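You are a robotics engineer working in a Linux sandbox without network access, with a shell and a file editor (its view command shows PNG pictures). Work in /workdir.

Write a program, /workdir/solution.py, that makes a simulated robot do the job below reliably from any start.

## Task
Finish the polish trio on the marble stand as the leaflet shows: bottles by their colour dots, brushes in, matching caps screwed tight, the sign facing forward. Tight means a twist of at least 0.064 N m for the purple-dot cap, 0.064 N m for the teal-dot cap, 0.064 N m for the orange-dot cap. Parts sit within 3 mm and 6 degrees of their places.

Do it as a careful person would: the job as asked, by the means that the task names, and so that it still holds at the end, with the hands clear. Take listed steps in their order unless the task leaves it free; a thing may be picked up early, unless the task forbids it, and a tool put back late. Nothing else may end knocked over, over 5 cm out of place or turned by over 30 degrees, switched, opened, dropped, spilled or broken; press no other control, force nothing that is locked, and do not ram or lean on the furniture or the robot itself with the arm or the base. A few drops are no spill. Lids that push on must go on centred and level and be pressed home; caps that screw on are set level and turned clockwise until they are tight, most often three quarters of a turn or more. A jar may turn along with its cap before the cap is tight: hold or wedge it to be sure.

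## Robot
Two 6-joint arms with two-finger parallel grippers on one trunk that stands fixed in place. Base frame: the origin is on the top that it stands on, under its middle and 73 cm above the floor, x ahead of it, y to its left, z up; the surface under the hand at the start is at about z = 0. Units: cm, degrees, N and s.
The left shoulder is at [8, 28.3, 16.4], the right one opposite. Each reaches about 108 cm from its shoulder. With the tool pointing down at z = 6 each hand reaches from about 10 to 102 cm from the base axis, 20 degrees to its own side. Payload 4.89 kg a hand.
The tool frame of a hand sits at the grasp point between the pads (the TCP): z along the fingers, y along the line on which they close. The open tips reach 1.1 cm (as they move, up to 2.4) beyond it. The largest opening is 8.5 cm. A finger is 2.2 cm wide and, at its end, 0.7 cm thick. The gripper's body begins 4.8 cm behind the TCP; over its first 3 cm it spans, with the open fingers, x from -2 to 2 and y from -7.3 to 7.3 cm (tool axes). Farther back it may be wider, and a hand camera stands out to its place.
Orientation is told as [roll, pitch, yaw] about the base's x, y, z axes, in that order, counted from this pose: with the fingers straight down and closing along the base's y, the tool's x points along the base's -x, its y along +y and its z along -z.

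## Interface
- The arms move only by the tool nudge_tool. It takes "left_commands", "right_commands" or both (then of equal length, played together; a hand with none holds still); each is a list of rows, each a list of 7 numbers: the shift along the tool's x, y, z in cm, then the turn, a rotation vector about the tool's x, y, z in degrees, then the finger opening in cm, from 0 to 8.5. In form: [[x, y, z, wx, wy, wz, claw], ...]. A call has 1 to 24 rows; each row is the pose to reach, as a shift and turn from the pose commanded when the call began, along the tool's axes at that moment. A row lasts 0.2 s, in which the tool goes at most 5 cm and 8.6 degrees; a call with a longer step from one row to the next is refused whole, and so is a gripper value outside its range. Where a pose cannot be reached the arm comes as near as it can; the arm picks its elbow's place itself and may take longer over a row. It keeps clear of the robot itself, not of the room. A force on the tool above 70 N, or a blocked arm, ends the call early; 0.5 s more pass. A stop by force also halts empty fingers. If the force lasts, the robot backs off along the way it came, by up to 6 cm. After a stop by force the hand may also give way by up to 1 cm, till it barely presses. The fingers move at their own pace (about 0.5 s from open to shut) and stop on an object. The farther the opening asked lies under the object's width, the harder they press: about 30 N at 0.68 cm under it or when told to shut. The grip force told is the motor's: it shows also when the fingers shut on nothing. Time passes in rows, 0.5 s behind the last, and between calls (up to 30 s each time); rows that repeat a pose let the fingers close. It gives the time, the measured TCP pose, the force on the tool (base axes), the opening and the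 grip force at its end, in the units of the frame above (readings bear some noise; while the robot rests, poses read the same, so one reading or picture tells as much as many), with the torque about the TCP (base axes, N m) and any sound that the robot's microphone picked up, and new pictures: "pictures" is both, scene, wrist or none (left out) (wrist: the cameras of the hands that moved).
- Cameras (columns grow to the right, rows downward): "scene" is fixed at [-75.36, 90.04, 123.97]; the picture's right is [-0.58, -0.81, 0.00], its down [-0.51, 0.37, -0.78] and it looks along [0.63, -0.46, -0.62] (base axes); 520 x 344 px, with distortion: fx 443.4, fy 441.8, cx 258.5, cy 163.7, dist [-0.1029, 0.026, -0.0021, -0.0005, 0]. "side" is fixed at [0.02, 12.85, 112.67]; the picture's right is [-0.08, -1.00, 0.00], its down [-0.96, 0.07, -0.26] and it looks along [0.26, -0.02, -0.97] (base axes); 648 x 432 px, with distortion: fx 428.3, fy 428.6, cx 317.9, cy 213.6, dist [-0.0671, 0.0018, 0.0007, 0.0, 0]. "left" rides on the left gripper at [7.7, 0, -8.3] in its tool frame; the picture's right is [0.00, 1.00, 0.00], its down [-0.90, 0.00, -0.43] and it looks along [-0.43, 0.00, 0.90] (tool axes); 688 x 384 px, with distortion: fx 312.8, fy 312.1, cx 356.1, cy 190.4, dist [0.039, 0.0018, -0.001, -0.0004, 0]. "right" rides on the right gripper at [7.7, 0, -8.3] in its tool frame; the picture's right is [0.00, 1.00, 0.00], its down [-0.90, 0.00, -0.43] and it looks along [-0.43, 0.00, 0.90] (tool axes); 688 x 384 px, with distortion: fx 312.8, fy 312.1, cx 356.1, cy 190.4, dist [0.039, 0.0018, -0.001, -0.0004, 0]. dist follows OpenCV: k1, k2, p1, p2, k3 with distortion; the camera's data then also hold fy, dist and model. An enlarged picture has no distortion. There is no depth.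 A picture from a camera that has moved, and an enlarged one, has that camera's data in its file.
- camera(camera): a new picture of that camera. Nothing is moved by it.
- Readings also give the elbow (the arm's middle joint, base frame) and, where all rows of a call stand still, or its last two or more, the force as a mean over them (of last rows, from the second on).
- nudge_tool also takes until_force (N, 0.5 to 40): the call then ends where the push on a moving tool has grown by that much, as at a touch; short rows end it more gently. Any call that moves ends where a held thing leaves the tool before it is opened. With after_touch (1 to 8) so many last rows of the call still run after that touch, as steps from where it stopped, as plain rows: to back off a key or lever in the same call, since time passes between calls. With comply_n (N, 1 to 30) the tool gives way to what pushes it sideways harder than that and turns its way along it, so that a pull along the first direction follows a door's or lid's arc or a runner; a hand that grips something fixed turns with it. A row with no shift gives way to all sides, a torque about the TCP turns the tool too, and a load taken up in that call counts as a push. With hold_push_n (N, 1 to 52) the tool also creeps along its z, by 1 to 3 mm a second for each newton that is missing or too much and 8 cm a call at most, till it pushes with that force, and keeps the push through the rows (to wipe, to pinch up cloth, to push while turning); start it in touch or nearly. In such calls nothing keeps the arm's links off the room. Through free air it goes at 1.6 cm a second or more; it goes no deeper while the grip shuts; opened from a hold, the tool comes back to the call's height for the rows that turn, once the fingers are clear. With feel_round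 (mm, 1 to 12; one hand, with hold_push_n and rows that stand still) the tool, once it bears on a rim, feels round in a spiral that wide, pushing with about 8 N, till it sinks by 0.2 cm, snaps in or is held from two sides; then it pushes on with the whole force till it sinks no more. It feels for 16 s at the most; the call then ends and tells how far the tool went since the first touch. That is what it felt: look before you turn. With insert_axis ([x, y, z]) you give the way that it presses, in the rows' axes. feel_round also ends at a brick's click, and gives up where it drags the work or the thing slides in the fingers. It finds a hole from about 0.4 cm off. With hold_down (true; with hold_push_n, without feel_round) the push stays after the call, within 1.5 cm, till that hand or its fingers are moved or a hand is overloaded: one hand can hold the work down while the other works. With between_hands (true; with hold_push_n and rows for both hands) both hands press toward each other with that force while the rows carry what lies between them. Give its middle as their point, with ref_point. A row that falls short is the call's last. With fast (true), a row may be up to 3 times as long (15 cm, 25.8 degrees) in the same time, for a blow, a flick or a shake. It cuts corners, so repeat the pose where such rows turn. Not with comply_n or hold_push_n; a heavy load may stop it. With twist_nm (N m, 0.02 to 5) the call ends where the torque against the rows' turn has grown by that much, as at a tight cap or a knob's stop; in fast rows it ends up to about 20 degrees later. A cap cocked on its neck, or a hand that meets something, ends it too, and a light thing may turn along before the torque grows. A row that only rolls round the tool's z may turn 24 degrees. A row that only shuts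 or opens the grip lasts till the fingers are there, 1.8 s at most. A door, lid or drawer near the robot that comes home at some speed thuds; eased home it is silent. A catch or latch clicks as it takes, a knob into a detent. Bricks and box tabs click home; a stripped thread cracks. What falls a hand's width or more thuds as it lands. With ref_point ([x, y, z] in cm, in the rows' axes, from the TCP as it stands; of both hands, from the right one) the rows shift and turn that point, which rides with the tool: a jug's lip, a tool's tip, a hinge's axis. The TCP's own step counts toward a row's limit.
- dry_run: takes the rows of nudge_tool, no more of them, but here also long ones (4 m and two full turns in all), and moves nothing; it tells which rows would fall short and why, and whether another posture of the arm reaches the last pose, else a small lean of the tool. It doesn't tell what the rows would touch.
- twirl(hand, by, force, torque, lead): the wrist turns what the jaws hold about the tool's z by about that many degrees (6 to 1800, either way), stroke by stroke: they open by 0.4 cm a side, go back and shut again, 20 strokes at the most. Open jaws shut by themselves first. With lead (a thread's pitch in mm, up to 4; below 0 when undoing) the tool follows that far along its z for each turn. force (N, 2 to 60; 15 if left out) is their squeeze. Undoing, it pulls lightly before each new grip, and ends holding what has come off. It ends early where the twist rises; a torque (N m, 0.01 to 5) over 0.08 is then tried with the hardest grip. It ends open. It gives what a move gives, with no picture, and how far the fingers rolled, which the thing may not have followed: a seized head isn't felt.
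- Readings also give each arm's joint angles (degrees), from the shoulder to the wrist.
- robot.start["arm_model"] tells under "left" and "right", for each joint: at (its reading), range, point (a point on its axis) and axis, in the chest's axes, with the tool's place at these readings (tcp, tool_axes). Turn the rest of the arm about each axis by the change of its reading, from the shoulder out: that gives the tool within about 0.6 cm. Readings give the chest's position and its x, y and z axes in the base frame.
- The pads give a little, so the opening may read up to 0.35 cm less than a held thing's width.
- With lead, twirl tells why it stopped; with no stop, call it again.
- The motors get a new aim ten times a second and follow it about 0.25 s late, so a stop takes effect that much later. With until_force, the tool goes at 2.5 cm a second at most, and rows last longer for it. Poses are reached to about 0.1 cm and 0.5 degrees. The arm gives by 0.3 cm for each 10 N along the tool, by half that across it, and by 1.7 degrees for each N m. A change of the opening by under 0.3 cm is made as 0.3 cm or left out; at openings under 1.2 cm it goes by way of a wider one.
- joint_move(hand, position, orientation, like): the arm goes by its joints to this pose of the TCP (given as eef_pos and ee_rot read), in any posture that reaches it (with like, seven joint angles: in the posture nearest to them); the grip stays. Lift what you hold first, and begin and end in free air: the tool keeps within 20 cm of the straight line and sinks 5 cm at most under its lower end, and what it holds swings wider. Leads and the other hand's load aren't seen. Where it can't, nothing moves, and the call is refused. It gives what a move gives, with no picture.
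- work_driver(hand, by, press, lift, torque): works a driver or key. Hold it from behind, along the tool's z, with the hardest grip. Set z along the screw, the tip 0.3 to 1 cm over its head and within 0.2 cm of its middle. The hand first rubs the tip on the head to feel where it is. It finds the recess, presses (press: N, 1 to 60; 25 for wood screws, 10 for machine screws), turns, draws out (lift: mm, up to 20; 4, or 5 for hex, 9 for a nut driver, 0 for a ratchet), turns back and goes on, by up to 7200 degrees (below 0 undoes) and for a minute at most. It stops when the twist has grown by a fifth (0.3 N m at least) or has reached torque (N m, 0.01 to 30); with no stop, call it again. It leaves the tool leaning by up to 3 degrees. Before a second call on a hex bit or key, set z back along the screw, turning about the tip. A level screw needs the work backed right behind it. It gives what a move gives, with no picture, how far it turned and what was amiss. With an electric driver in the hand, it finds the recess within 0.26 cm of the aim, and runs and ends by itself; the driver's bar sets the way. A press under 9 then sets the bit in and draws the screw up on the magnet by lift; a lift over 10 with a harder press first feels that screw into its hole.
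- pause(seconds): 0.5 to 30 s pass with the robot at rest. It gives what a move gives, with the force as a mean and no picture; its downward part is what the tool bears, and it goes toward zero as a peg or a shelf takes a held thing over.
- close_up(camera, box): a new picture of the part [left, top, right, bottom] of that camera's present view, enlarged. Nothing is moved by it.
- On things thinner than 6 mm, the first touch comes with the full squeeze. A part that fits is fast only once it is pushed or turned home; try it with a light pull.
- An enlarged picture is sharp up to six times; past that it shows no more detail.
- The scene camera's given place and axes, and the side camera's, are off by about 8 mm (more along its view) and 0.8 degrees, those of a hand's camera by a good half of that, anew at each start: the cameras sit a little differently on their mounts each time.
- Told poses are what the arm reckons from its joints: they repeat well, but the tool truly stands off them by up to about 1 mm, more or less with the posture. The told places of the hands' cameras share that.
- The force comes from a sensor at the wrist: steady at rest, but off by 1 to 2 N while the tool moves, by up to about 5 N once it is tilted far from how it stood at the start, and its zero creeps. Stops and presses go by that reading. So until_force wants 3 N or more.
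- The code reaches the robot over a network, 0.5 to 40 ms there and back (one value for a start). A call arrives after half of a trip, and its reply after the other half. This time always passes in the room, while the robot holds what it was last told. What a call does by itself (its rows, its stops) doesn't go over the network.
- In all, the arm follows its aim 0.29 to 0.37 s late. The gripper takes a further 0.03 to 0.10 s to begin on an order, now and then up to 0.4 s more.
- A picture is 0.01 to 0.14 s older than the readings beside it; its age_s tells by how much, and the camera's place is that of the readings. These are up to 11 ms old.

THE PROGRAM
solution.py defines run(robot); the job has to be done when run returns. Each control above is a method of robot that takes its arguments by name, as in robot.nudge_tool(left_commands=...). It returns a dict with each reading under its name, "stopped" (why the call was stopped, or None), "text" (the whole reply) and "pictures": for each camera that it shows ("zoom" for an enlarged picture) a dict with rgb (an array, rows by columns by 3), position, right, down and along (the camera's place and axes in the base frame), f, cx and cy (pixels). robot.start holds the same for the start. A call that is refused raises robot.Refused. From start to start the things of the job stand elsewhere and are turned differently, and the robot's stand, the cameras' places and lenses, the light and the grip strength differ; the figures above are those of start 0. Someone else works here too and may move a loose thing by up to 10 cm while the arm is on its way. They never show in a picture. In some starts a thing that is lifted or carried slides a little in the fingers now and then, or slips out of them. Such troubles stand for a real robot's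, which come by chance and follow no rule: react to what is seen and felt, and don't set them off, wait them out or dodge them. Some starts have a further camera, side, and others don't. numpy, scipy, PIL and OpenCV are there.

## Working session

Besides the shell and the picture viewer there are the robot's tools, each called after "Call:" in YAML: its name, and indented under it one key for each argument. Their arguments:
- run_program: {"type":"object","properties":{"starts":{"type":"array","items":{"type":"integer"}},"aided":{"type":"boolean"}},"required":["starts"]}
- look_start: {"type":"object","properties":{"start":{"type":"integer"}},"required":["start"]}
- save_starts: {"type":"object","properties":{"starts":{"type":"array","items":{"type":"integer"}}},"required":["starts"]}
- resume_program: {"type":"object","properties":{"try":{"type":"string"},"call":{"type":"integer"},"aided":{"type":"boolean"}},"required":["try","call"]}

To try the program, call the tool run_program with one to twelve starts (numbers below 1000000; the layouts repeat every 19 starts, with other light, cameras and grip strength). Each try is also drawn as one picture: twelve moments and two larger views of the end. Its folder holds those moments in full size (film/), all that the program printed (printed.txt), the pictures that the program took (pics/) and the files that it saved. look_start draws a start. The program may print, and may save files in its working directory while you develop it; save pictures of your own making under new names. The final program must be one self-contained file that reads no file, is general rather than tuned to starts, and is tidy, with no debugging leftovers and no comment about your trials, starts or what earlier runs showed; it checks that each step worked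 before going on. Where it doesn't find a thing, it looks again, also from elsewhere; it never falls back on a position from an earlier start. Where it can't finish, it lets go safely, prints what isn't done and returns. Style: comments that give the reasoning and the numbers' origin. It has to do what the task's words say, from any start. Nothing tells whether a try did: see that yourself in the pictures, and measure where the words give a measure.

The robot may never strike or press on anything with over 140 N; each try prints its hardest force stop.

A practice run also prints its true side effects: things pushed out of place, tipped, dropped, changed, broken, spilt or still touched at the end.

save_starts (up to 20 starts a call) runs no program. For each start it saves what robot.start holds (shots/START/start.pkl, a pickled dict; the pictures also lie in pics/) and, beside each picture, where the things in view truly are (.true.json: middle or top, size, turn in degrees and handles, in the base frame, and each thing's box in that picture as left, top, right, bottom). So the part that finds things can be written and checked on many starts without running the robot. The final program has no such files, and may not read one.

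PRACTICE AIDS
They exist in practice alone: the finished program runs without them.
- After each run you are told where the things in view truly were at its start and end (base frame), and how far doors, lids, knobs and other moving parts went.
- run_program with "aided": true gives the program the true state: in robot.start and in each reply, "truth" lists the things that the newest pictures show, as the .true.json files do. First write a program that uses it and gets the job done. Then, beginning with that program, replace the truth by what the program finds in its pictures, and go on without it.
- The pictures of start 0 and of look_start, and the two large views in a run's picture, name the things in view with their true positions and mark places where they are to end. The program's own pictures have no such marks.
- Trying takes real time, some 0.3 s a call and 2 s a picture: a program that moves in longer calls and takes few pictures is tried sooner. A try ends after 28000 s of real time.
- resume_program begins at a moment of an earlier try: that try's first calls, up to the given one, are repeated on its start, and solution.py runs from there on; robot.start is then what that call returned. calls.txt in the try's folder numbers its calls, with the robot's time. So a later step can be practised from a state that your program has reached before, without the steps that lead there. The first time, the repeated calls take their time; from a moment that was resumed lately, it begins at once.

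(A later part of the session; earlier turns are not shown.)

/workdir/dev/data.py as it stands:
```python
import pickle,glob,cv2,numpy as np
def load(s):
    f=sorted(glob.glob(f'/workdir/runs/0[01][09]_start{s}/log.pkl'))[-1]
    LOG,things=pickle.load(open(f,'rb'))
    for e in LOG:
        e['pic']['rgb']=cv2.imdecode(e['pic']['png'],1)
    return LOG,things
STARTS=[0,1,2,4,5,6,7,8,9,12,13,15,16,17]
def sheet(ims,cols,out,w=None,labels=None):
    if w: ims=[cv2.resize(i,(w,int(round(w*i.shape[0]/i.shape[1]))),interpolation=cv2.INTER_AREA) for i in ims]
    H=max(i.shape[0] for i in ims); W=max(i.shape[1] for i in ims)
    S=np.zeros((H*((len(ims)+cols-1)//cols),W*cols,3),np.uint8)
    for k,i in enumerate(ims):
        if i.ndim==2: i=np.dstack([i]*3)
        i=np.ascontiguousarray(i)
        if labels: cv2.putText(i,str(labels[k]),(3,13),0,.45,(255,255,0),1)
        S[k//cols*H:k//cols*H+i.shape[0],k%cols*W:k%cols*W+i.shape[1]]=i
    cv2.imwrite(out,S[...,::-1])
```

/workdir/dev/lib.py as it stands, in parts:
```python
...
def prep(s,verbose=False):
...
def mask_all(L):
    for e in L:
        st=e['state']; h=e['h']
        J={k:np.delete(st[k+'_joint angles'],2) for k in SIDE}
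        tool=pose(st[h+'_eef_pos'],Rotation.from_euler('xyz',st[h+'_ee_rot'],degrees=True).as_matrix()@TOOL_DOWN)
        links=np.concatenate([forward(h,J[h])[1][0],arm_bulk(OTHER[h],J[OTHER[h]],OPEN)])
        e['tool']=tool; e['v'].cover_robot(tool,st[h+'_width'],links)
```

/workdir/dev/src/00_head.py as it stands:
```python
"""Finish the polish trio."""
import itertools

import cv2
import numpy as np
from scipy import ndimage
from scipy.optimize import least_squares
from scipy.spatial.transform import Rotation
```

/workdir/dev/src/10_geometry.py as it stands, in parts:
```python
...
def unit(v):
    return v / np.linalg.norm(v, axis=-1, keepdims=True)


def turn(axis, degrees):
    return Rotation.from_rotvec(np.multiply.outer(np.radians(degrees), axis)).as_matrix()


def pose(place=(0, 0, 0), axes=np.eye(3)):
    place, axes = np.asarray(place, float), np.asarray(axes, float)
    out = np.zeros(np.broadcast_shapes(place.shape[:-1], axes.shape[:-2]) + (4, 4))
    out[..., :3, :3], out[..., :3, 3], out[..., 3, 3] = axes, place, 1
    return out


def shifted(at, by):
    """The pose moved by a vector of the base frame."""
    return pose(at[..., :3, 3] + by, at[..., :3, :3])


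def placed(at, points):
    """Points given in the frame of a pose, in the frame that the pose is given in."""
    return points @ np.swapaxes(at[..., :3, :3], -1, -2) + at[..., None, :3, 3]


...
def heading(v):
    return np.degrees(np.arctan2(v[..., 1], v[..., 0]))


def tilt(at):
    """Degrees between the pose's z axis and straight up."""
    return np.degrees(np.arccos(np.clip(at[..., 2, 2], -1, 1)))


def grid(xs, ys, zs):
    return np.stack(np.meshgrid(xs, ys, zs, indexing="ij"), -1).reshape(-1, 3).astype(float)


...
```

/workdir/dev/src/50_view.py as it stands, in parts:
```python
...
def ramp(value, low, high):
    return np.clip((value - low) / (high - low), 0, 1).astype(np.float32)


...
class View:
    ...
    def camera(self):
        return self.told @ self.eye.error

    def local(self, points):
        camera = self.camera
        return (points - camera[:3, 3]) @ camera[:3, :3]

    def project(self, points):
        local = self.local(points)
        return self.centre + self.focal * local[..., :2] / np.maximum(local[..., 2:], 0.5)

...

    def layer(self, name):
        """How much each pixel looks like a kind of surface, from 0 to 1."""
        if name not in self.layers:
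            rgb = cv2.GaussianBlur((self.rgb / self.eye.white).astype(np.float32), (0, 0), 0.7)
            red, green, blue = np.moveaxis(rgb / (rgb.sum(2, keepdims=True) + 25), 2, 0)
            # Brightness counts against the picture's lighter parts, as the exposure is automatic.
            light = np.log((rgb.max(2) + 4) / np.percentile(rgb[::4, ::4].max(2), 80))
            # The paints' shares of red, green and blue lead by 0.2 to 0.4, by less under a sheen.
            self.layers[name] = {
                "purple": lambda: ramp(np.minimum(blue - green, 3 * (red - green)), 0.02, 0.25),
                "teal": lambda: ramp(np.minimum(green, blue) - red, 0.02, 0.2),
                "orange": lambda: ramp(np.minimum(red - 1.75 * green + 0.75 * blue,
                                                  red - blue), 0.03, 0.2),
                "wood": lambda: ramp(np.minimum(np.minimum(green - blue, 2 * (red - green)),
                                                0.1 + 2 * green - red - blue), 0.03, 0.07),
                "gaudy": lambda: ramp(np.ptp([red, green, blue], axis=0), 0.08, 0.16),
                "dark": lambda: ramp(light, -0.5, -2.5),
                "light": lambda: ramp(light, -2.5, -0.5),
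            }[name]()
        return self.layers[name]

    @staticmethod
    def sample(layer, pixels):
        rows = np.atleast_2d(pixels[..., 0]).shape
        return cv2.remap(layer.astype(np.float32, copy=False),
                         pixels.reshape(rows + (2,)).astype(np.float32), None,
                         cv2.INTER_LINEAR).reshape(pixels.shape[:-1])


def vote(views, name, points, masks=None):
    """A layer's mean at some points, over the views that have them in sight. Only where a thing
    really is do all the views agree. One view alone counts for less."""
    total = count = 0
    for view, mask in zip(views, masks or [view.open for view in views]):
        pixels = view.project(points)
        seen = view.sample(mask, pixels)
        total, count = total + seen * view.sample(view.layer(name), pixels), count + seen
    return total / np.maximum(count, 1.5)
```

View /workdir/dev/a.png

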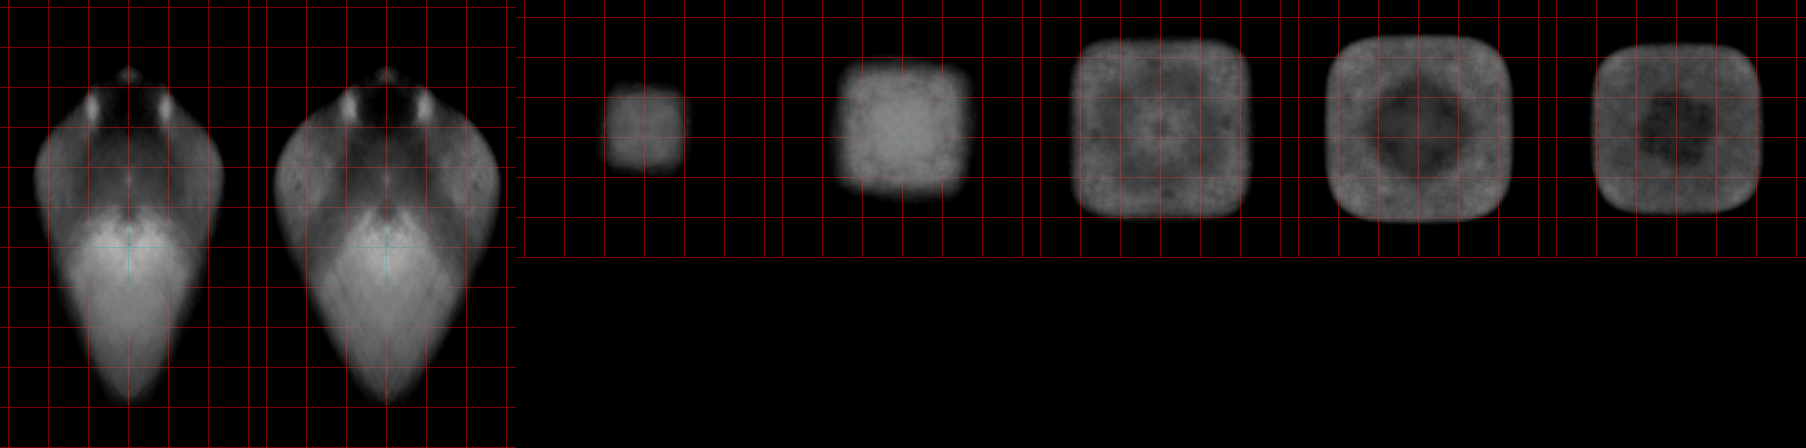

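```bash
cd /workdir && cat > dev/src/65_fit.py <<'E'
# ---------------------------------------------------------------------------------------------
# Exact poses. A part is a few convex pieces; its pose is moved till their outlines lie on the
# edges in all of its pictures.
# ---------------------------------------------------------------------------------------------
# A piece: its corner points, the layer in which it stands out, and, for a flat one, the way it
# faces.
Piece = namedtuple("Piece", "points layer facing", defaults=[None])
ANY_MOTION = np.eye(6)  # columns: shifts along and turns about the base's axes
LEVEL_MOTION = ANY_MOTION[:, [0, 1, 2, 5]]


def rings(*sections):
    """Points round (height, half width, squareness) sections; a squareness of 2 is a circle."""
    ways = turn(Z, np.arange(0, 360, 9))[:, :, 0]
    return np.concatenate([half * ways / np.linalg.norm(ways, power, axis=1)[:, None] + z * Z
                           for z, half, power in sections])


def outline(view, at, piece, spacing):
    """Points along a piece's outline: in the base frame, as pixels, and outward pixel steps that
    are 1 cm long at the part."""
    points = placed(at, piece.points)
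    sight = unit(view.camera[:3, 3] - points[0])
    if piece.facing is not None and sight @ at[:3, :3] @ piece.facing < 0.25:
        return None
    pixels = view.project(points)
    loop = cv2.convexHull(pixels.astype(np.float32), returnPoints=False)[:, 0]
    loop = np.r_[loop, loop[0]]
    sides = np.diff(pixels[loop], axis=0)
    scale = view.focal[0] / max(view.local(points.mean(0))[2], 3)
    way = np.r_[0, np.cumsum(np.linalg.norm(sides, axis=1))] / scale
    marks = np.arange(0.01, way[-1], spacing)
    on = np.stack([np.interp(marks, way, column) for column in points[loop].T], 1)
    outward = unit(sides[np.searchsorted(way, marks) - 1]) @ [[0, -scale], [scale, 0]]
    pixels = view.project(on)
    seen = view.sample(view.open, pixels) > 0.99 if len(on) else []
    return (on[seen], pixels[seen], outward[seen]) if np.any(seen) else None


def steps(view, piece, pixels, outward, reach, count):
    """How much the layer falls across the outline, at count places from -reach to reach cm."""
    width = 4  # samples on either side of a place
    offsets = (np.arange(count + 2 * width - 1) - (count + 2 * width - 2) / 2) * 2 * reach / count
    profile = view.sample(view.layer(piece.layer),
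                          pixels[:, None] + offsets[:, None] * outward[:, None])
    means = np.lib.stride_tricks.sliding_window_view(profile, width, axis=1).mean(-1)
    return means[:, :-width] - means[:, width:]


def refine(views, pieces, at, reaches, motions=ANY_MOTION):
    """One round for each reach (cm): finds the edge near every outline point, and moves the pose
    onto those edges by robust least squares."""
    count = 21
    places = np.arange(count) - count // 2
    for reach in reaches:
        pivot = placed(at, pieces[0].points).mean(0)
        rows, misses, weights = [np.zeros((0, 6))], [[]], [[]]
        for view, piece in itertools.product(views, pieces):
            found = outline(view, at, piece, max(0.15, reach / 2))
            if found:
                points, pixels, outward = found
                fall = np.maximum(steps(view, piece, pixels, outward, reach, count), 0)
                favour = (fall * np.exp(-(places / count * 2) ** 2)) ** 3 + 1e-12
                favour *= np.abs(places - places[favour.argmax(1), None]) < 4
                misses.append(favour @ places / favour.sum(1) * 2 * reach / count)
                weights.append(np.minimum(fall.max(1), 0.5))
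                normal = unit(outward)
                normal = np.c_[normal, -np.sum(normal * (pixels - view.centre) / view.focal, 1)]
                normal = normal @ view.camera[:3, :3].T
                rows.append(np.c_[normal, np.cross(points - pivot, normal)])
        rows, misses, weights = np.vstack(rows) @ motions, np.hstack(misses), np.hstack(weights)
        move = np.zeros(motions.shape[1])
        for scale in reach * np.array([1, 0.5, 0.25, 0.25]):
            weighted = rows.T * weights / (1 + ((misses - rows @ move) / scale) ** 2) ** 2
            move = np.linalg.solve(weighted @ rows + 0.05 * np.eye(len(move)), weighted @ misses)
        move = motions @ move
        swing = Rotation.from_rotvec(move[3:]).as_matrix()
        at = pose(pivot + move[:3] + swing @ (at[:3, 3] - pivot), swing @ at[:3, :3])
    return at


def match(views, pieces, at, slack=0.1):
    """The share of the outlines that lies within slack (cm) of an edge."""
    shares = [[]]
    for view, piece in itertools.product(views, pieces):
        found = outline(view, at, piece, 0.15)
        if found:
            fall = steps(view, piece, *found[1:], slack, 7)
            shares.append(ramp(fall.max(1), 0.03, 0.2))
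    shares = np.hstack(shares)
    return shares.sum() / max(len(shares), 20)


COARSE, FINE = (1.0, 0.8, 0.6, 0.5, 0.4), (0.4, 0.3, 0.25, 0.2, 0.15, 0.15)


def best_fit(views, pieces, guesses):
    """Refines all guesses roughly and the best of them finely."""
    rough = [refine(views, pieces[:1], at, COARSE) for at in guesses]
    rough.sort(key=lambda at: -match(views, pieces, at, 0.15))
    return max((refine(views, pieces, at, FINE) for at in rough[:5]),
               key=lambda at: match(views, pieces, at))


E
sed -i 's/^import itertools/import itertools\nfrom collections import namedtuple/' dev/src/00_head.py
cat >> dev/lib.py <<'E'
def draw(v,pieces,at,col=(0,255,0),im=None):
    im=v.rgb.copy() if im is None else im
    for p in pieces:
        f=outline(v,at,p,.12)
        if f:
            for q in f[1]: cv2.circle(im,(int(round(q[0])),int(round(q[1]))),1,col,-1)
    return im
def groups(L,kind):
    G={}
    for e in L:
        if e['tag'][0]==kind: G.setdefault(str(e['tag'][1]),(e['tag'][1],[]))[1].append(e['v'])
    return list(G.values())
E
cat > dev/t.py <<'E'
exec(open('dev/lib.py').read())
CORE=rings((1.0,.85,5),(2.0,1.05,5),(3.0,1.16,4.5),(3.45,1.17,4.3),(3.8,1.04,4),(4.3,.55,2))
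ims=[]; R=[]
for s in STARTS:
    L,T,eyes,stands=prep(s); mask_all([e for e in L if e['tag'][0]=='bottle'])
    for t,V in groups(L,'bottle'):
        c0=np.array(t['centre']); c=max(COLOURS,key=lambda c:vote(V,c,c0+grid([-.5,.5],[-.5,.5],[0])).mean())
        P=[Piece(CORE,c)]; t0=time.time()
        axes=[turn(Z,a) for a in (0,30,60)]+[turn(Z,a)@turn(Y,90) for a in range(0,360,30)]+[turn(Z,a)@turn(Y,45) for a in range(0,360,45)]
        at=best_fit(V,P,[pose(c0+[.3,-.3,.3],a)@pose([0,0,-2.65]) for a in axes])
        m=match(V,P,at); cen=placed(at,np.array([[0,0,2.65]]))[0]
        print(s,c,t['tilt'],'tilt %.1f'%tilt(at),cen-c0,'yaw %.1f'%((heading(at[:3,0])-t['yaw']+45)%90-45),'m %.2f'%m,'%.1fs'%(time.time()-t0))
        R.append((s,c,t,at))
        if t['tilt']>0: ims+=[draw(v,P,at)[:,153:535] for v in V]
sheet(ims,8,'dev/a.png',w=230); pickle.dump(R,open('dev/bfit.pkl','wb'))
E
python3 dev/t.py
```

```text
0 purple 18 tilt 18.6 [-0.06 -0.02  0.14] yaw 1.3 m 0.86 0.2s
0 teal 0 tilt 5.4 [-0.09 -0.11  0.1 ] yaw -1.0 m 0.72 0.2s
0 orange 0 tilt 4.8 [-0.04 -0.03  0.08] yaw -0.2 m 0.94 0.2s
1 purple 0 tilt 1.8 [ 0.02  0.05 -0.03] yaw 0.9 m 0.84 0.2s
1 teal 0 tilt 3.5 [-0.01  0.14  0.01] yaw -0.6 m 0.82 0.2s
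1 purple 0 tilt 0.0 [ 0.3 -0.3  0.3] yaw -25.0 m 0.00 0.2s
2 purple 0 tilt 3.7 [ 0.04  0.02 -0.  ] yaw -0.5 m 0.81 0.2s
2 teal 0 tilt 1.7 [ 0.02 -0.01 -0.  ] yaw -0.8 m 0.79 0.2s
2 orange 0 tilt 5.6 [ 0.01  0.06 -0.02] yaw 0.6 m 0.96 0.2s
4 purple 0 tilt 2.4 [ 0.04  0.06 -0.03] yaw 0.8 m 0.81 0.3s
4 teal 0 tilt 16.2 [ 0.15  0.09 -0.07] yaw 0.9 m 0.86 0.3s
4 orange 0 tilt 5.4 [ 0.09  0.07 -0.05] yaw -2.8 m 0.99 0.2s
5 purple 0 tilt 1.8 [0.03 0.02 0.  ] yaw -0.0 m 0.79 0.3s
5 orange 0 tilt 3.8 [0.07 0.04 0.01] yaw 1.4 m 0.95 0.3s
5 teal 0 tilt 10.0 [0.13 0.06 0.09] yaw 1.3 m 0.72 0.3s
6 purple 0 tilt 16.6 [-0.1  -0.19  0.1 ] yaw 1.0 m 0.82 0.3s
6 teal 0 tilt 5.0 [-0.11  0.06  0.04] yaw 0.5 m 0.69 0.3s
6 orange 0 tilt 1.9 [-0.04  0.   -0.01] yaw 0.6 m 0.97 0.3s
7 purple 0 tilt 2.5 [0.01 0.04 0.05] yaw 0.7 m 0.80 0.3s
7 teal 0 tilt 9.2 [-0.02  0.06  0.06] yaw -0.5 m 0.74 0.3s
7 orange 0 tilt 3.2 [-0.02  0.05  0.04] yaw -2.0 m 0.97 0.3s
8 purple 0 tilt 5.6 [-0.05 -0.03 -0.04] yaw -0.2 m 0.78 0.3s
8 teal 90 tilt 91.4 [ 0.05 -0.07  0.35] yaw -5.4 m 0.83 0.3s
8 orange 12 tilt 19.1 [-0.1  -0.07  0.4 ] yaw 0.5 m 0.92 0.3s
9 purple 0 tilt 7.0 [0.05 0.14 0.14] yaw -0.1 m 0.76 0.3s
9 teal 90 tilt 90.3 [-0.27  0.04  0.25] yaw 3.7 m 0.81 0.3s
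9 orange 0 tilt 5.0 [0.05 0.02 0.12] yaw 0.1 m 0.97 0.3s
12 purple 64 tilt 62.7 [ 0.04  0.14 -0.09] yaw 5.2 m 0.89 0.3s
12 teal 0 tilt 2.3 [ 0.04  0.   -0.07] yaw 0.0 m 0.76 0.3s
12 orange 0 tilt 4.1 [ 0.01 -0.1  -0.06] yaw -1.3 m 0.96 0.3s
13 purple 0 tilt 8.8 [-0.02 -0.12  0.06] yaw 0.9 m 0.81 0.3s
13 teal 90 tilt 89.5 [-0.11 -0.23  0.09] yaw 25.0 m 0.83 0.3s
13 orange 90 tilt 89.5 [ 0.16 -0.16  0.06] yaw 12.3 m 0.97 0.3s
15 purple 0 tilt 1.7 [0.02 0.04 0.08] yaw 0.5 m 0.83 0.3s
15 teal 0 tilt 23.8 [-0.11  0.26  0.18] yaw -1.6 m 0.74 0.3s
15 orange 0 tilt 2.5 [0.05 0.09 0.05] yaw 1.7 m 0.98 0.3s
16 purple 17 tilt 16.5 [ 0.02 -0.02  0.17] yaw 1.3 m 0.91 0.3s
16 teal 0 tilt 0.9 [0.04 0.03 0.08] yaw 1.0 m 0.68 0.3s
16 orange 0 tilt 3.0 [-0.05 -0.14 -0.06] yaw 0.8 m 0.97 0.3s
17 purple 0 tilt 16.5 [-0.01 -0.13  0.1 ] yaw -2.0 m 0.81 0.3s
17 teal 0 tilt 17.3 [0.08 0.25 0.05] yaw -0.3 m 0.77 0.3s
17 orange 90 tilt 89.8 [ 0.26 -0.04  0.09] yaw 0.7 m 0.94 0.3s
```

View /workdir/dev/a.png

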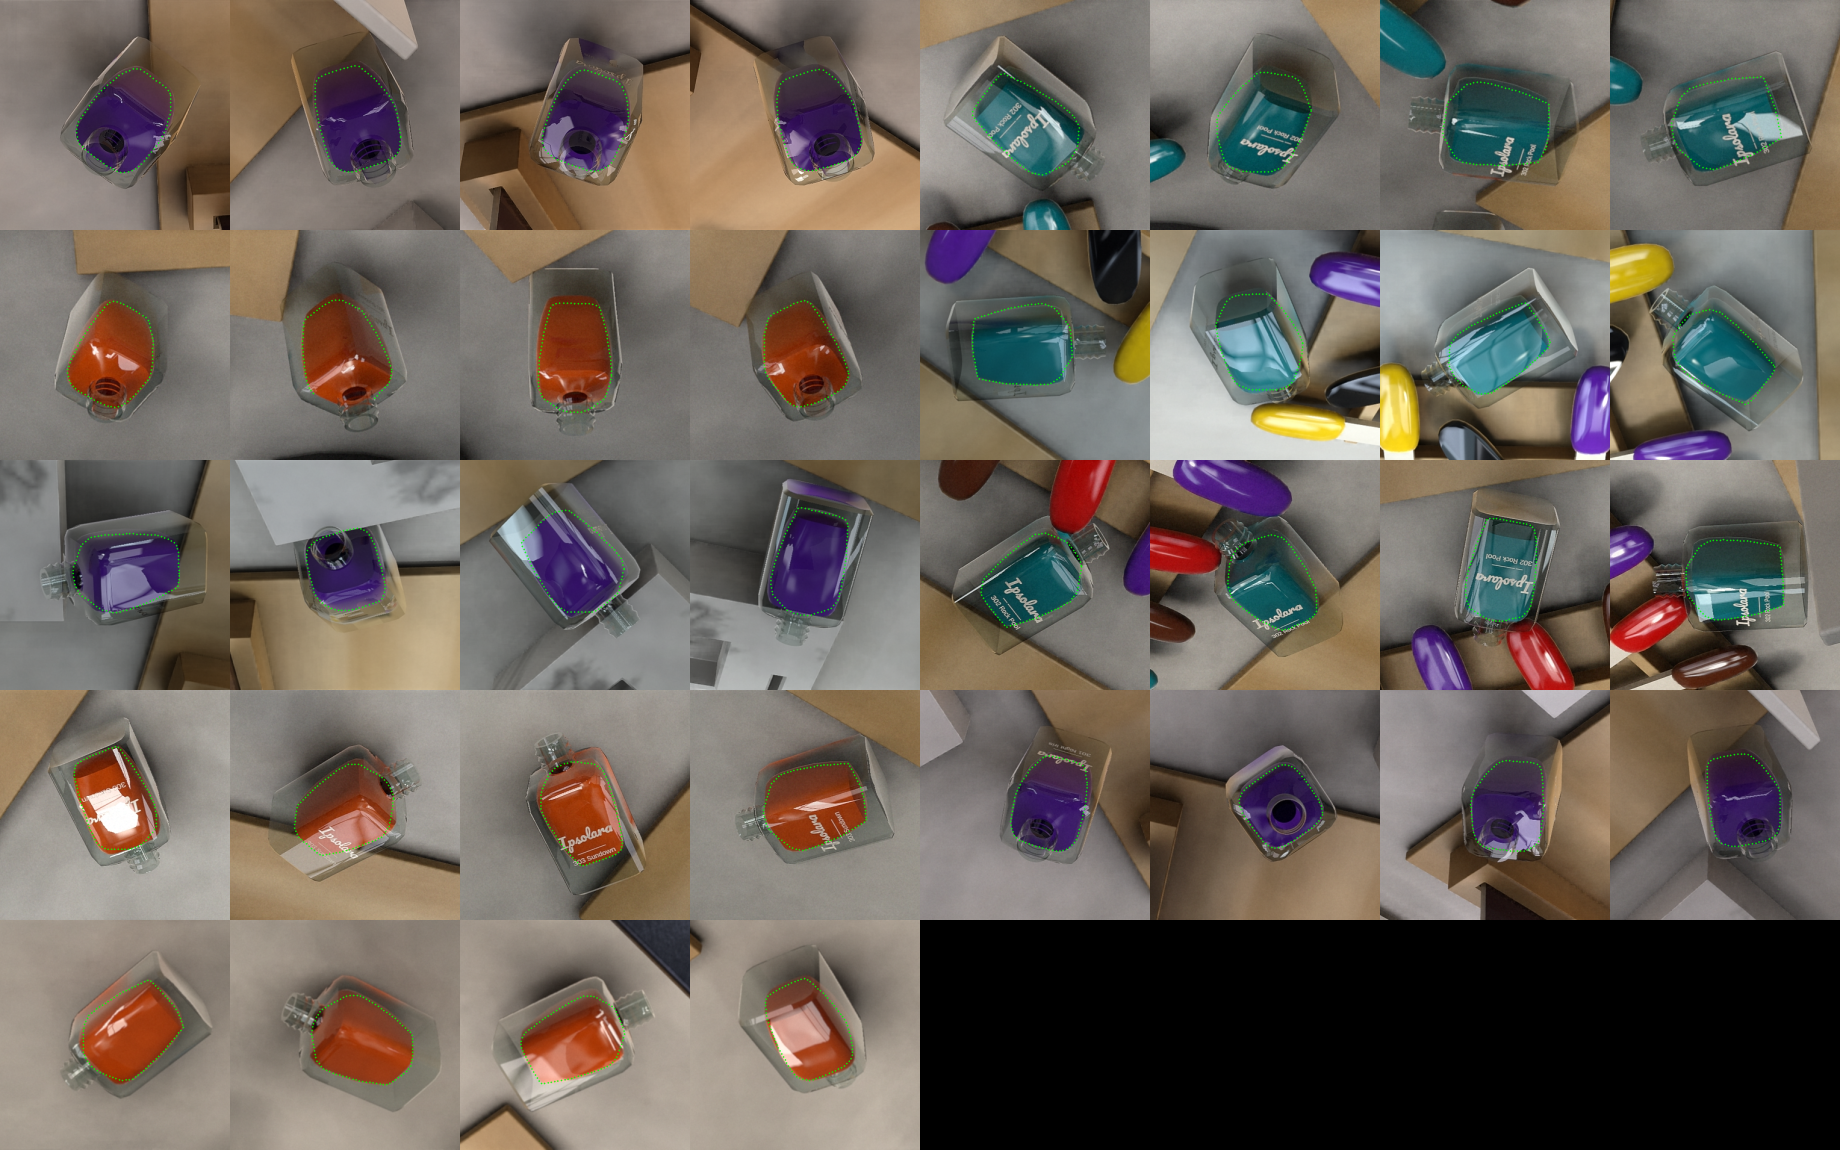

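```bash
cd /workdir && cat > dev/t.py <<'E'
exec(open('dev/lib.py').read())
CORE=rings((1.0,.85,5),(2.0,1.05,5),(3.0,1.16,4.5),(3.45,1.17,4.3),(3.8,1.04,4),(4.3,.55,2))
ims=[]
for s,k,c in [(15,1,'teal'),(17,0,'purple'),(4,1,'teal')]:
    L,T,eyes,stands=prep(s)
    t,V=groups(L,'bottle')[k]; at=pose(t['centre'][:2]+[t['foot_top_z'][0]],turn(Z,t['yaw']))
    ims+=[cv2.convertScaleAbs(v.rgb,alpha=1.3)[30:350,184:504] for v in V[:3]]
    for v in V[:3]:
        rgb=cv2.GaussianBlur((v.rgb/v.eye.white).astype(np.float32),(0,0),1); r,g,b=np.moveaxis(rgb/(rgb.sum(2,keepdims=True)+25),2,0)
        x=(g+b)/2-r if c=='teal' else b-g
        im=np.dstack([np.clip(128+x*450,0,255).astype(np.uint8)]*3)
        ims.append(draw(v,[Piece(CORE,c)],at,im=im)[30:350,184:504])
sheet(ims,6,'dev/a.png')
E
python3 dev/t.py
```

```text
(no output)
```

View /workdir/dev/a.png

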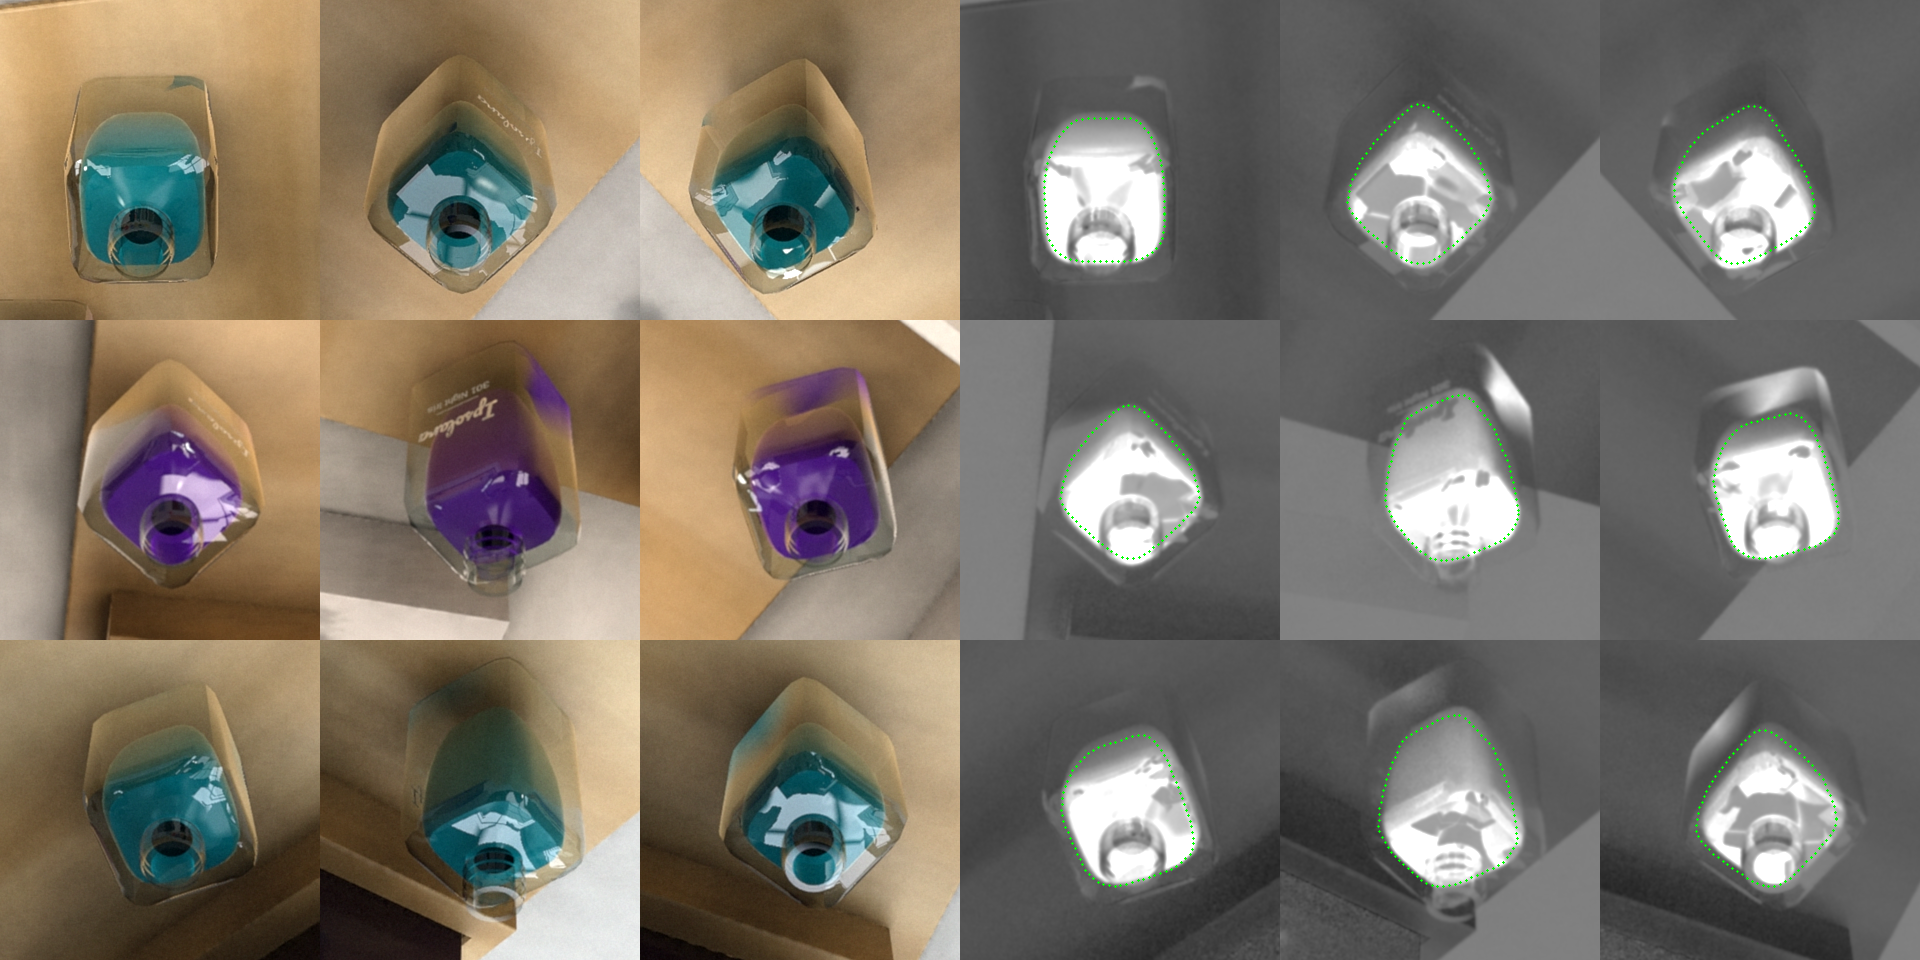

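```bash
cd /workdir && python3 - <<'E'
p='dev/src/50_view.py'; s=open(p).read()
a=s.index('    def layer(self, name):'); b=s.index('def vote(')
s=s[:a]+'''    def layer(self, name):
        """How much each pixel looks like a kind of surface: 0 or less is not at all, 1 fully."""
        if name not in self.layers:
            rgb = cv2.GaussianBlur((self.rgb / self.eye.white).astype(np.float32), (0, 0), 0.7)
            red, green, blue = np.moveaxis(rgb / (rgb.sum(2, keepdims=True) + 25), 2, 0)
            # Brightness counts against the picture's lighter parts, as the exposure is automatic.
            light = np.log((rgb.max(2) + 4) / np.percentile(rgb[::4, ::4].max(2), 80))
            # A paint's share of red, green or blue leads by about 0.25; wood lies between grey
            # and orange.
            layer = {
                "purple": lambda: 4 * np.minimum(blue - green, 3 * (red - green)),
                "teal": lambda: 5 * (np.minimum(green, blue) - red),
                "orange": lambda: 5 * np.minimum(red - 1.75 * green + 0.75 * blue, red - blue),
                "wood": lambda: 25 * np.min([green - blue, 2 * (red - green),
                                             0.1 + 2 * green - red - blue], 0) - 0.75,
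                "gaudy": lambda: 12 * np.ptp([red, green, blue], axis=0) - 1,
                "dark": lambda: -light / 2 - 0.25,
                "light": lambda: light / 2 + 1,
                "any": lambda: np.log(rgb + 10),
            }[name]()
            self.layers[name] = (layer if name == "any" else np.minimum(layer, 1)).astype("f4")
        return self.layers[name]

    @staticmethod
    def sample(layer, pixels):
        rows = np.atleast_2d(pixels[..., 0]).shape
        values = cv2.remap(layer.astype("f4", copy=False), pixels.reshape(rows + (2,)).astype("f4"),
                           None, cv2.INTER_LINEAR)
        return values.reshape(pixels.shape[:-1] + layer.shape[2:])


'''+s[b:]
s=s.replace('''        total, count = total + seen * view.sample(view.layer(name), pixels), count + seen
''','''        total = total + seen * ramp(view.sample(view.layer(name), pixels), 0.1, 1)
        count = count + seen
''')
open(p,'w').write(s)
p='dev/src/65_fit.py'; s=open(p).read()
s=s.replace('''    return means[:, :-width] - means[:, width:]
''','''    fall = means[:, :-width] - means[:, width:]
    return np.linalg.norm(fall, axis=2) if piece.layer == "any" else fall  # glass: any change
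''')
open(p,'w').write(s)
E
cat > dev/shape.py <<'E'
exec(open('dev/lib.py').read())
from scipy.optimize import minimize
R=pickle.load(open('dev/bfit.pkl','rb')); D=[]
for s in STARTS:
    L,T,eyes,stands=prep(s); mask_all([e for e in L if e['tag'][0]=='bottle'])
    for t,V in groups(L,'bottle'):
        _,c,_,at=[r for r in R if r[0]==s and r[2]==t][0]
        if s==1 and t['centre'][1]<11: continue
        if t['tilt']==0:
            if s in (2,5,7,12): continue
            at=pose(t['centre'][:2]+[t['foot_top_z'][0]],turn(Z,t['yaw']))
        for v in V:
            v.layer(c); v.layer('any'); v.layer('dark'); v.rgb=None
        D.append([t,c,V,at])
def core(p): return rings((p[0],p[1],p[2]),(1.6,p[3],p[2]),(2.4,p[4],p[2]),(p[5],p[6],p[7]),(3.8,p[8],p[9]),(p[10],p[11],2))
def glass(p): return rings((p[0],p[1],p[2]),(p[3],p[4],p[5]),(p[6],p[7],p[8]),(p[9],.65,2))
def spot(p): return rings((p[0],p[1],2))
pc=np.array([1.0,.85,5,.98,1.1,3.4,1.17,4.3,1.04,4,4.3,.55]); pg=np.array([0,1.43,8,3.7,1.45,8,4.0,1.25,5,4.4]); ps=np.array([4.3,.42])
def score(mk,p,layer,facing=None,w=.12):
    pts=mk(p); tot=0
    for t,c,V,at in D:
        P=Piece(pts,layer or c,facing)
        for v in V:
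            f=outline(v,at,P,.15)
            if f: tot+=np.sqrt(np.clip(steps(v,P,*f[1:],w/8,1)[:,0],0,.4)+.01).mean()*(3 if t['tilt']>40 else 1)
    return -tot/len(D)
def search(mk,p,st,*a):
    b=score(mk,p,*a)
    for sc in (1,1,.5,.5,.25):
        for i in range(len(p)):
            for sg in (1,-1):
                for _ in range(4):
                    q=p.copy(); q[i]+=sg*sc*st[i]; x=score(mk,q,*a)
                    if x<b: b,p=x,q
                    else: break
    print(mk.__name__,b,p.round(3).tolist(),flush=True); return p
for it in range(3):
    for d in D:
        t,c,V,at=d
        P=[Piece(core(pc),c)]+([Piece(glass(pg),'any')] if it else [])
        if t['tilt']==0: d[3]=refine(V,P,at,(.15,.12,.1),ANY_MOTION[:,[0,1,5]])
        else:
            d[3]=refine(V,P,at,(.25,.2,.15,.1)); print('   ',t['tilt'],'%.1f'%tilt(d[3]),placed(d[3],np.array([[0,0,2.65]]))[0]-t['centre'])
    pc=search(core,pc,[.06,.03,.6,.03,.03,.1,.02,.3,.03,.3,.05,.04],None)
    pg=search(glass,pg,[.05,.02,1,.06,.02,1,.05,.04,.6,.05],'any')
    ps=search(spot,ps,[.05,.03],'dark',Z)
E
time python3 dev/shape.py
```

```text
    18 22.3 [-0.09 -0.01  0.17]
    90 90.5 [ 0.04 -0.07  0.34]
    12 19.7 [-0.09 -0.09  0.45]
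    90 89.4 [-0.26  0.05  0.25]
    64 63.5 [ 0.04  0.15 -0.09]
    90 89.1 [-0.11 -0.23  0.09]
    90 89.1 [ 0.18 -0.16  0.07]
    17 23.0 [0.06 0.05 0.23]
    90 89.5 [ 0.26 -0.04  0.11]
core -2.990522 [0.97, 0.888, 4.7, 1.018, 1.13, 3.45, 1.21, 4.0, 1.13, 3.7, 4.275, 0.62]
glass -2.6057122 [0.275, 1.485, 5.25, 3.745, 1.43, 7.25, 3.938, 1.41, 6.5, 4.125]
spot -1.6085174 [4.212, 0.39]
    18 17.2 [-0.06 -0.01  0.02]
    90 90.0 [-0.04 -0.12  0.16]
    12 13.2 [-0.11 -0.04  0.17]
    90 91.9 [-0.25  0.03  0.15]
    64 63.7 [ 0.01  0.12 -0.11]
    90 90.1 [-0.12 -0.22  0.02]
    90 90.3 [ 0.14 -0.15  0.01]
    17 17.1 [0.04 0.03 0.03]
    90 90.0 [ 0.21 -0.07  0.03]
core -3.082827 [0.97, 0.902, 5.0, 1.025, 1.145, 3.45, 1.215, 4.15, 1.138, 4.375, 4.275, 0.6]
glass -2.8041675 [0.275, 1.505, 5.25, 3.655, 1.415, 12.5, 4.037, 1.41, 5.3, 4.25]
spot -1.9079497 [4.262, 0.382]
    18 17.7 [-0.06  0.01 -0.02]
    90 91.8 [-0.06 -0.1   0.14]
    12 13.1 [-0.12 -0.03  0.14]
    90 92.0 [-0.26  0.03  0.1 ]
    64 64.5 [ 0.    0.1  -0.17]
    90 90.7 [-0.11 -0.22 -0.02]
    90 90.2 [ 0.11 -0.13  0.01]
    17 16.7 [ 0.03  0.03 -0.  ]
    90 90.6 [ 0.21 -0.06 -0.01]
core -3.0792558 [0.955, 0.902, 5.0, 1.033, 1.145, 3.425, 1.215, 4.225, 1.138, 4.375, 4.275, 0.56]
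glass -2.8269186 [0.25, 1.495, 5.75, 3.67, 1.4, 14.5, 4.025, 1.41, 6.05, 4.237]
spot -1.9603556 [4.262, 0.382]
real	1m7.603s
user	1m6.010s
sys	0m1.279s
```

```bash
cd /workdir && python3 - <<'E'
s=open('dev/shape.py').read()
s=s.replace("pc=np.array([1.0,.85,5,.98,1.1,3.4,1.17,4.3,1.04,4,4.3,.55]); pg=np.array([0,1.43,8,3.7,1.45,8,4.0,1.25,5,4.4]); ps=np.array([4.3,.42])",
"pc=np.array([.85,.89,5,1.03,1.14,3.4,1.2,4.2,1.08,4,4.25,.5]); pg=np.array([0.03,1.44,8,3.7,1.45,8,4.0,1.3,6,4.3]); ps=np.array([4.26,.385])")
s=s.replace("d[3]=refine(V,P,at,(.25,.2,.15,.1)); print(","d[3]=refine(V,P,at,(.25,.2,.15,.1)); off=placed(d[3],np.array([[0,0,2.65]]))[0]-t['centre']; ax=d[3][:3,2]; d[3]=shifted(d[3],-ax*(off@ax)); print('%.2f'%(off@ax),")
s=s.replace("if it else []","if 1 else []")
s+='''
ims=[]
for t,c,V,at in D:
    if t['tilt']>60: 
        for v in V[:3]:
            v.rgb=np.clip((np.exp(v.layer('any'))-10)*1.3,0,255).astype(np.uint8)
            ims.append(draw(v,[Piece(core(pc),c),Piece(glass(pg),c),Piece(spot(ps),c,Z)],at)[30:350,184:504])
sheet(ims,6,'dev/a.png')
'''
open('dev/shape.py','w').write(s)
E
python3 dev/shape.py
```

```text
0.09     18 17.8 [-0.06  0.    0.  ]
0.09     90 88.8 [-0.07 -0.05  0.16]
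0.30     12 13.0 [-0.09 -0.05 -0.01]
-0.05     90 90.0 [-0.1   0.14  0.12]
-0.02     64 63.1 [ 0.01 -0.03 -0.06]
-0.10     90 90.6 [-0.01  0.   -0.02]
-0.04     90 90.2 [-0.02 -0.03 -0.  ]
0.10     17 16.1 [0.03 0.03 0.01]
-0.10     90 90.1 [ 0.  0. -0.]
core -3.0293746 [0.79, 0.852, 5.6, 1.03, 1.148, 3.55, 1.195, 4.2, 1.11, 3.625, 4.1, 0.45]
glass -2.8193498 [0.105, 1.46, 8.0, 3.88, 1.42, 9.25, 4.1, 1.36, 4.8, 4.175]
spot -1.9433916 [4.21, 0.385]
0.03     18 17.8 [-0.06  0.    0.  ]
0.09     90 90.5 [-0.09 -0.06  0.14]
0.22     12 12.5 [-0.09 -0.04 -0.02]
-0.01     90 90.0 [-0.04  0.06  0.04]
-0.00     64 64.2 [ 0.   -0.04 -0.08]
-0.11     90 89.9 [-0.    0.   -0.01]
-0.04     90 89.9 [-0.02 -0.03  0.  ]
0.02     17 16.8 [0.04 0.02 0.01]
-0.09     90 90.3 [ 0.    0.01 -0.03]
core -3.0392668 [0.79, 0.852, 5.9, 1.03, 1.148, 3.525, 1.2, 4.125, 1.118, 3.625, 4.1, 0.46]
glass -2.8560336 [0.105, 1.46, 7.75, 3.835, 1.42, 10.75, 4.1, 1.37, 4.65, 4.188]
spot -1.956291 [4.21, 0.392]
0.03     18 17.8 [-0.06  0.01  0.  ]
0.09     90 90.5 [-0.09 -0.06  0.14]
0.21     12 12.4 [-0.1  -0.04 -0.02]
-0.01     90 90.2 [-0.04  0.06  0.04]
-0.01     64 64.4 [ 0.   -0.04 -0.09]
-0.11     90 90.2 [-0.    0.   -0.02]
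-0.04     90 89.8 [-0.02 -0.03  0.01]
0.01     17 16.9 [0.03 0.03 0.01]
-0.09     90 90.6 [ 0.    0.01 -0.03]
core -3.038347 [0.775, 0.845, 5.75, 1.03, 1.148, 3.525, 1.2, 4.125, 1.118, 3.925, 4.1, 0.45]
glass -2.86566 [0.093, 1.46, 7.75, 3.685, 1.415, 12.0, 4.087, 1.37, 5.55, 4.188]
spot -1.9586225 [4.21, 0.392]
```

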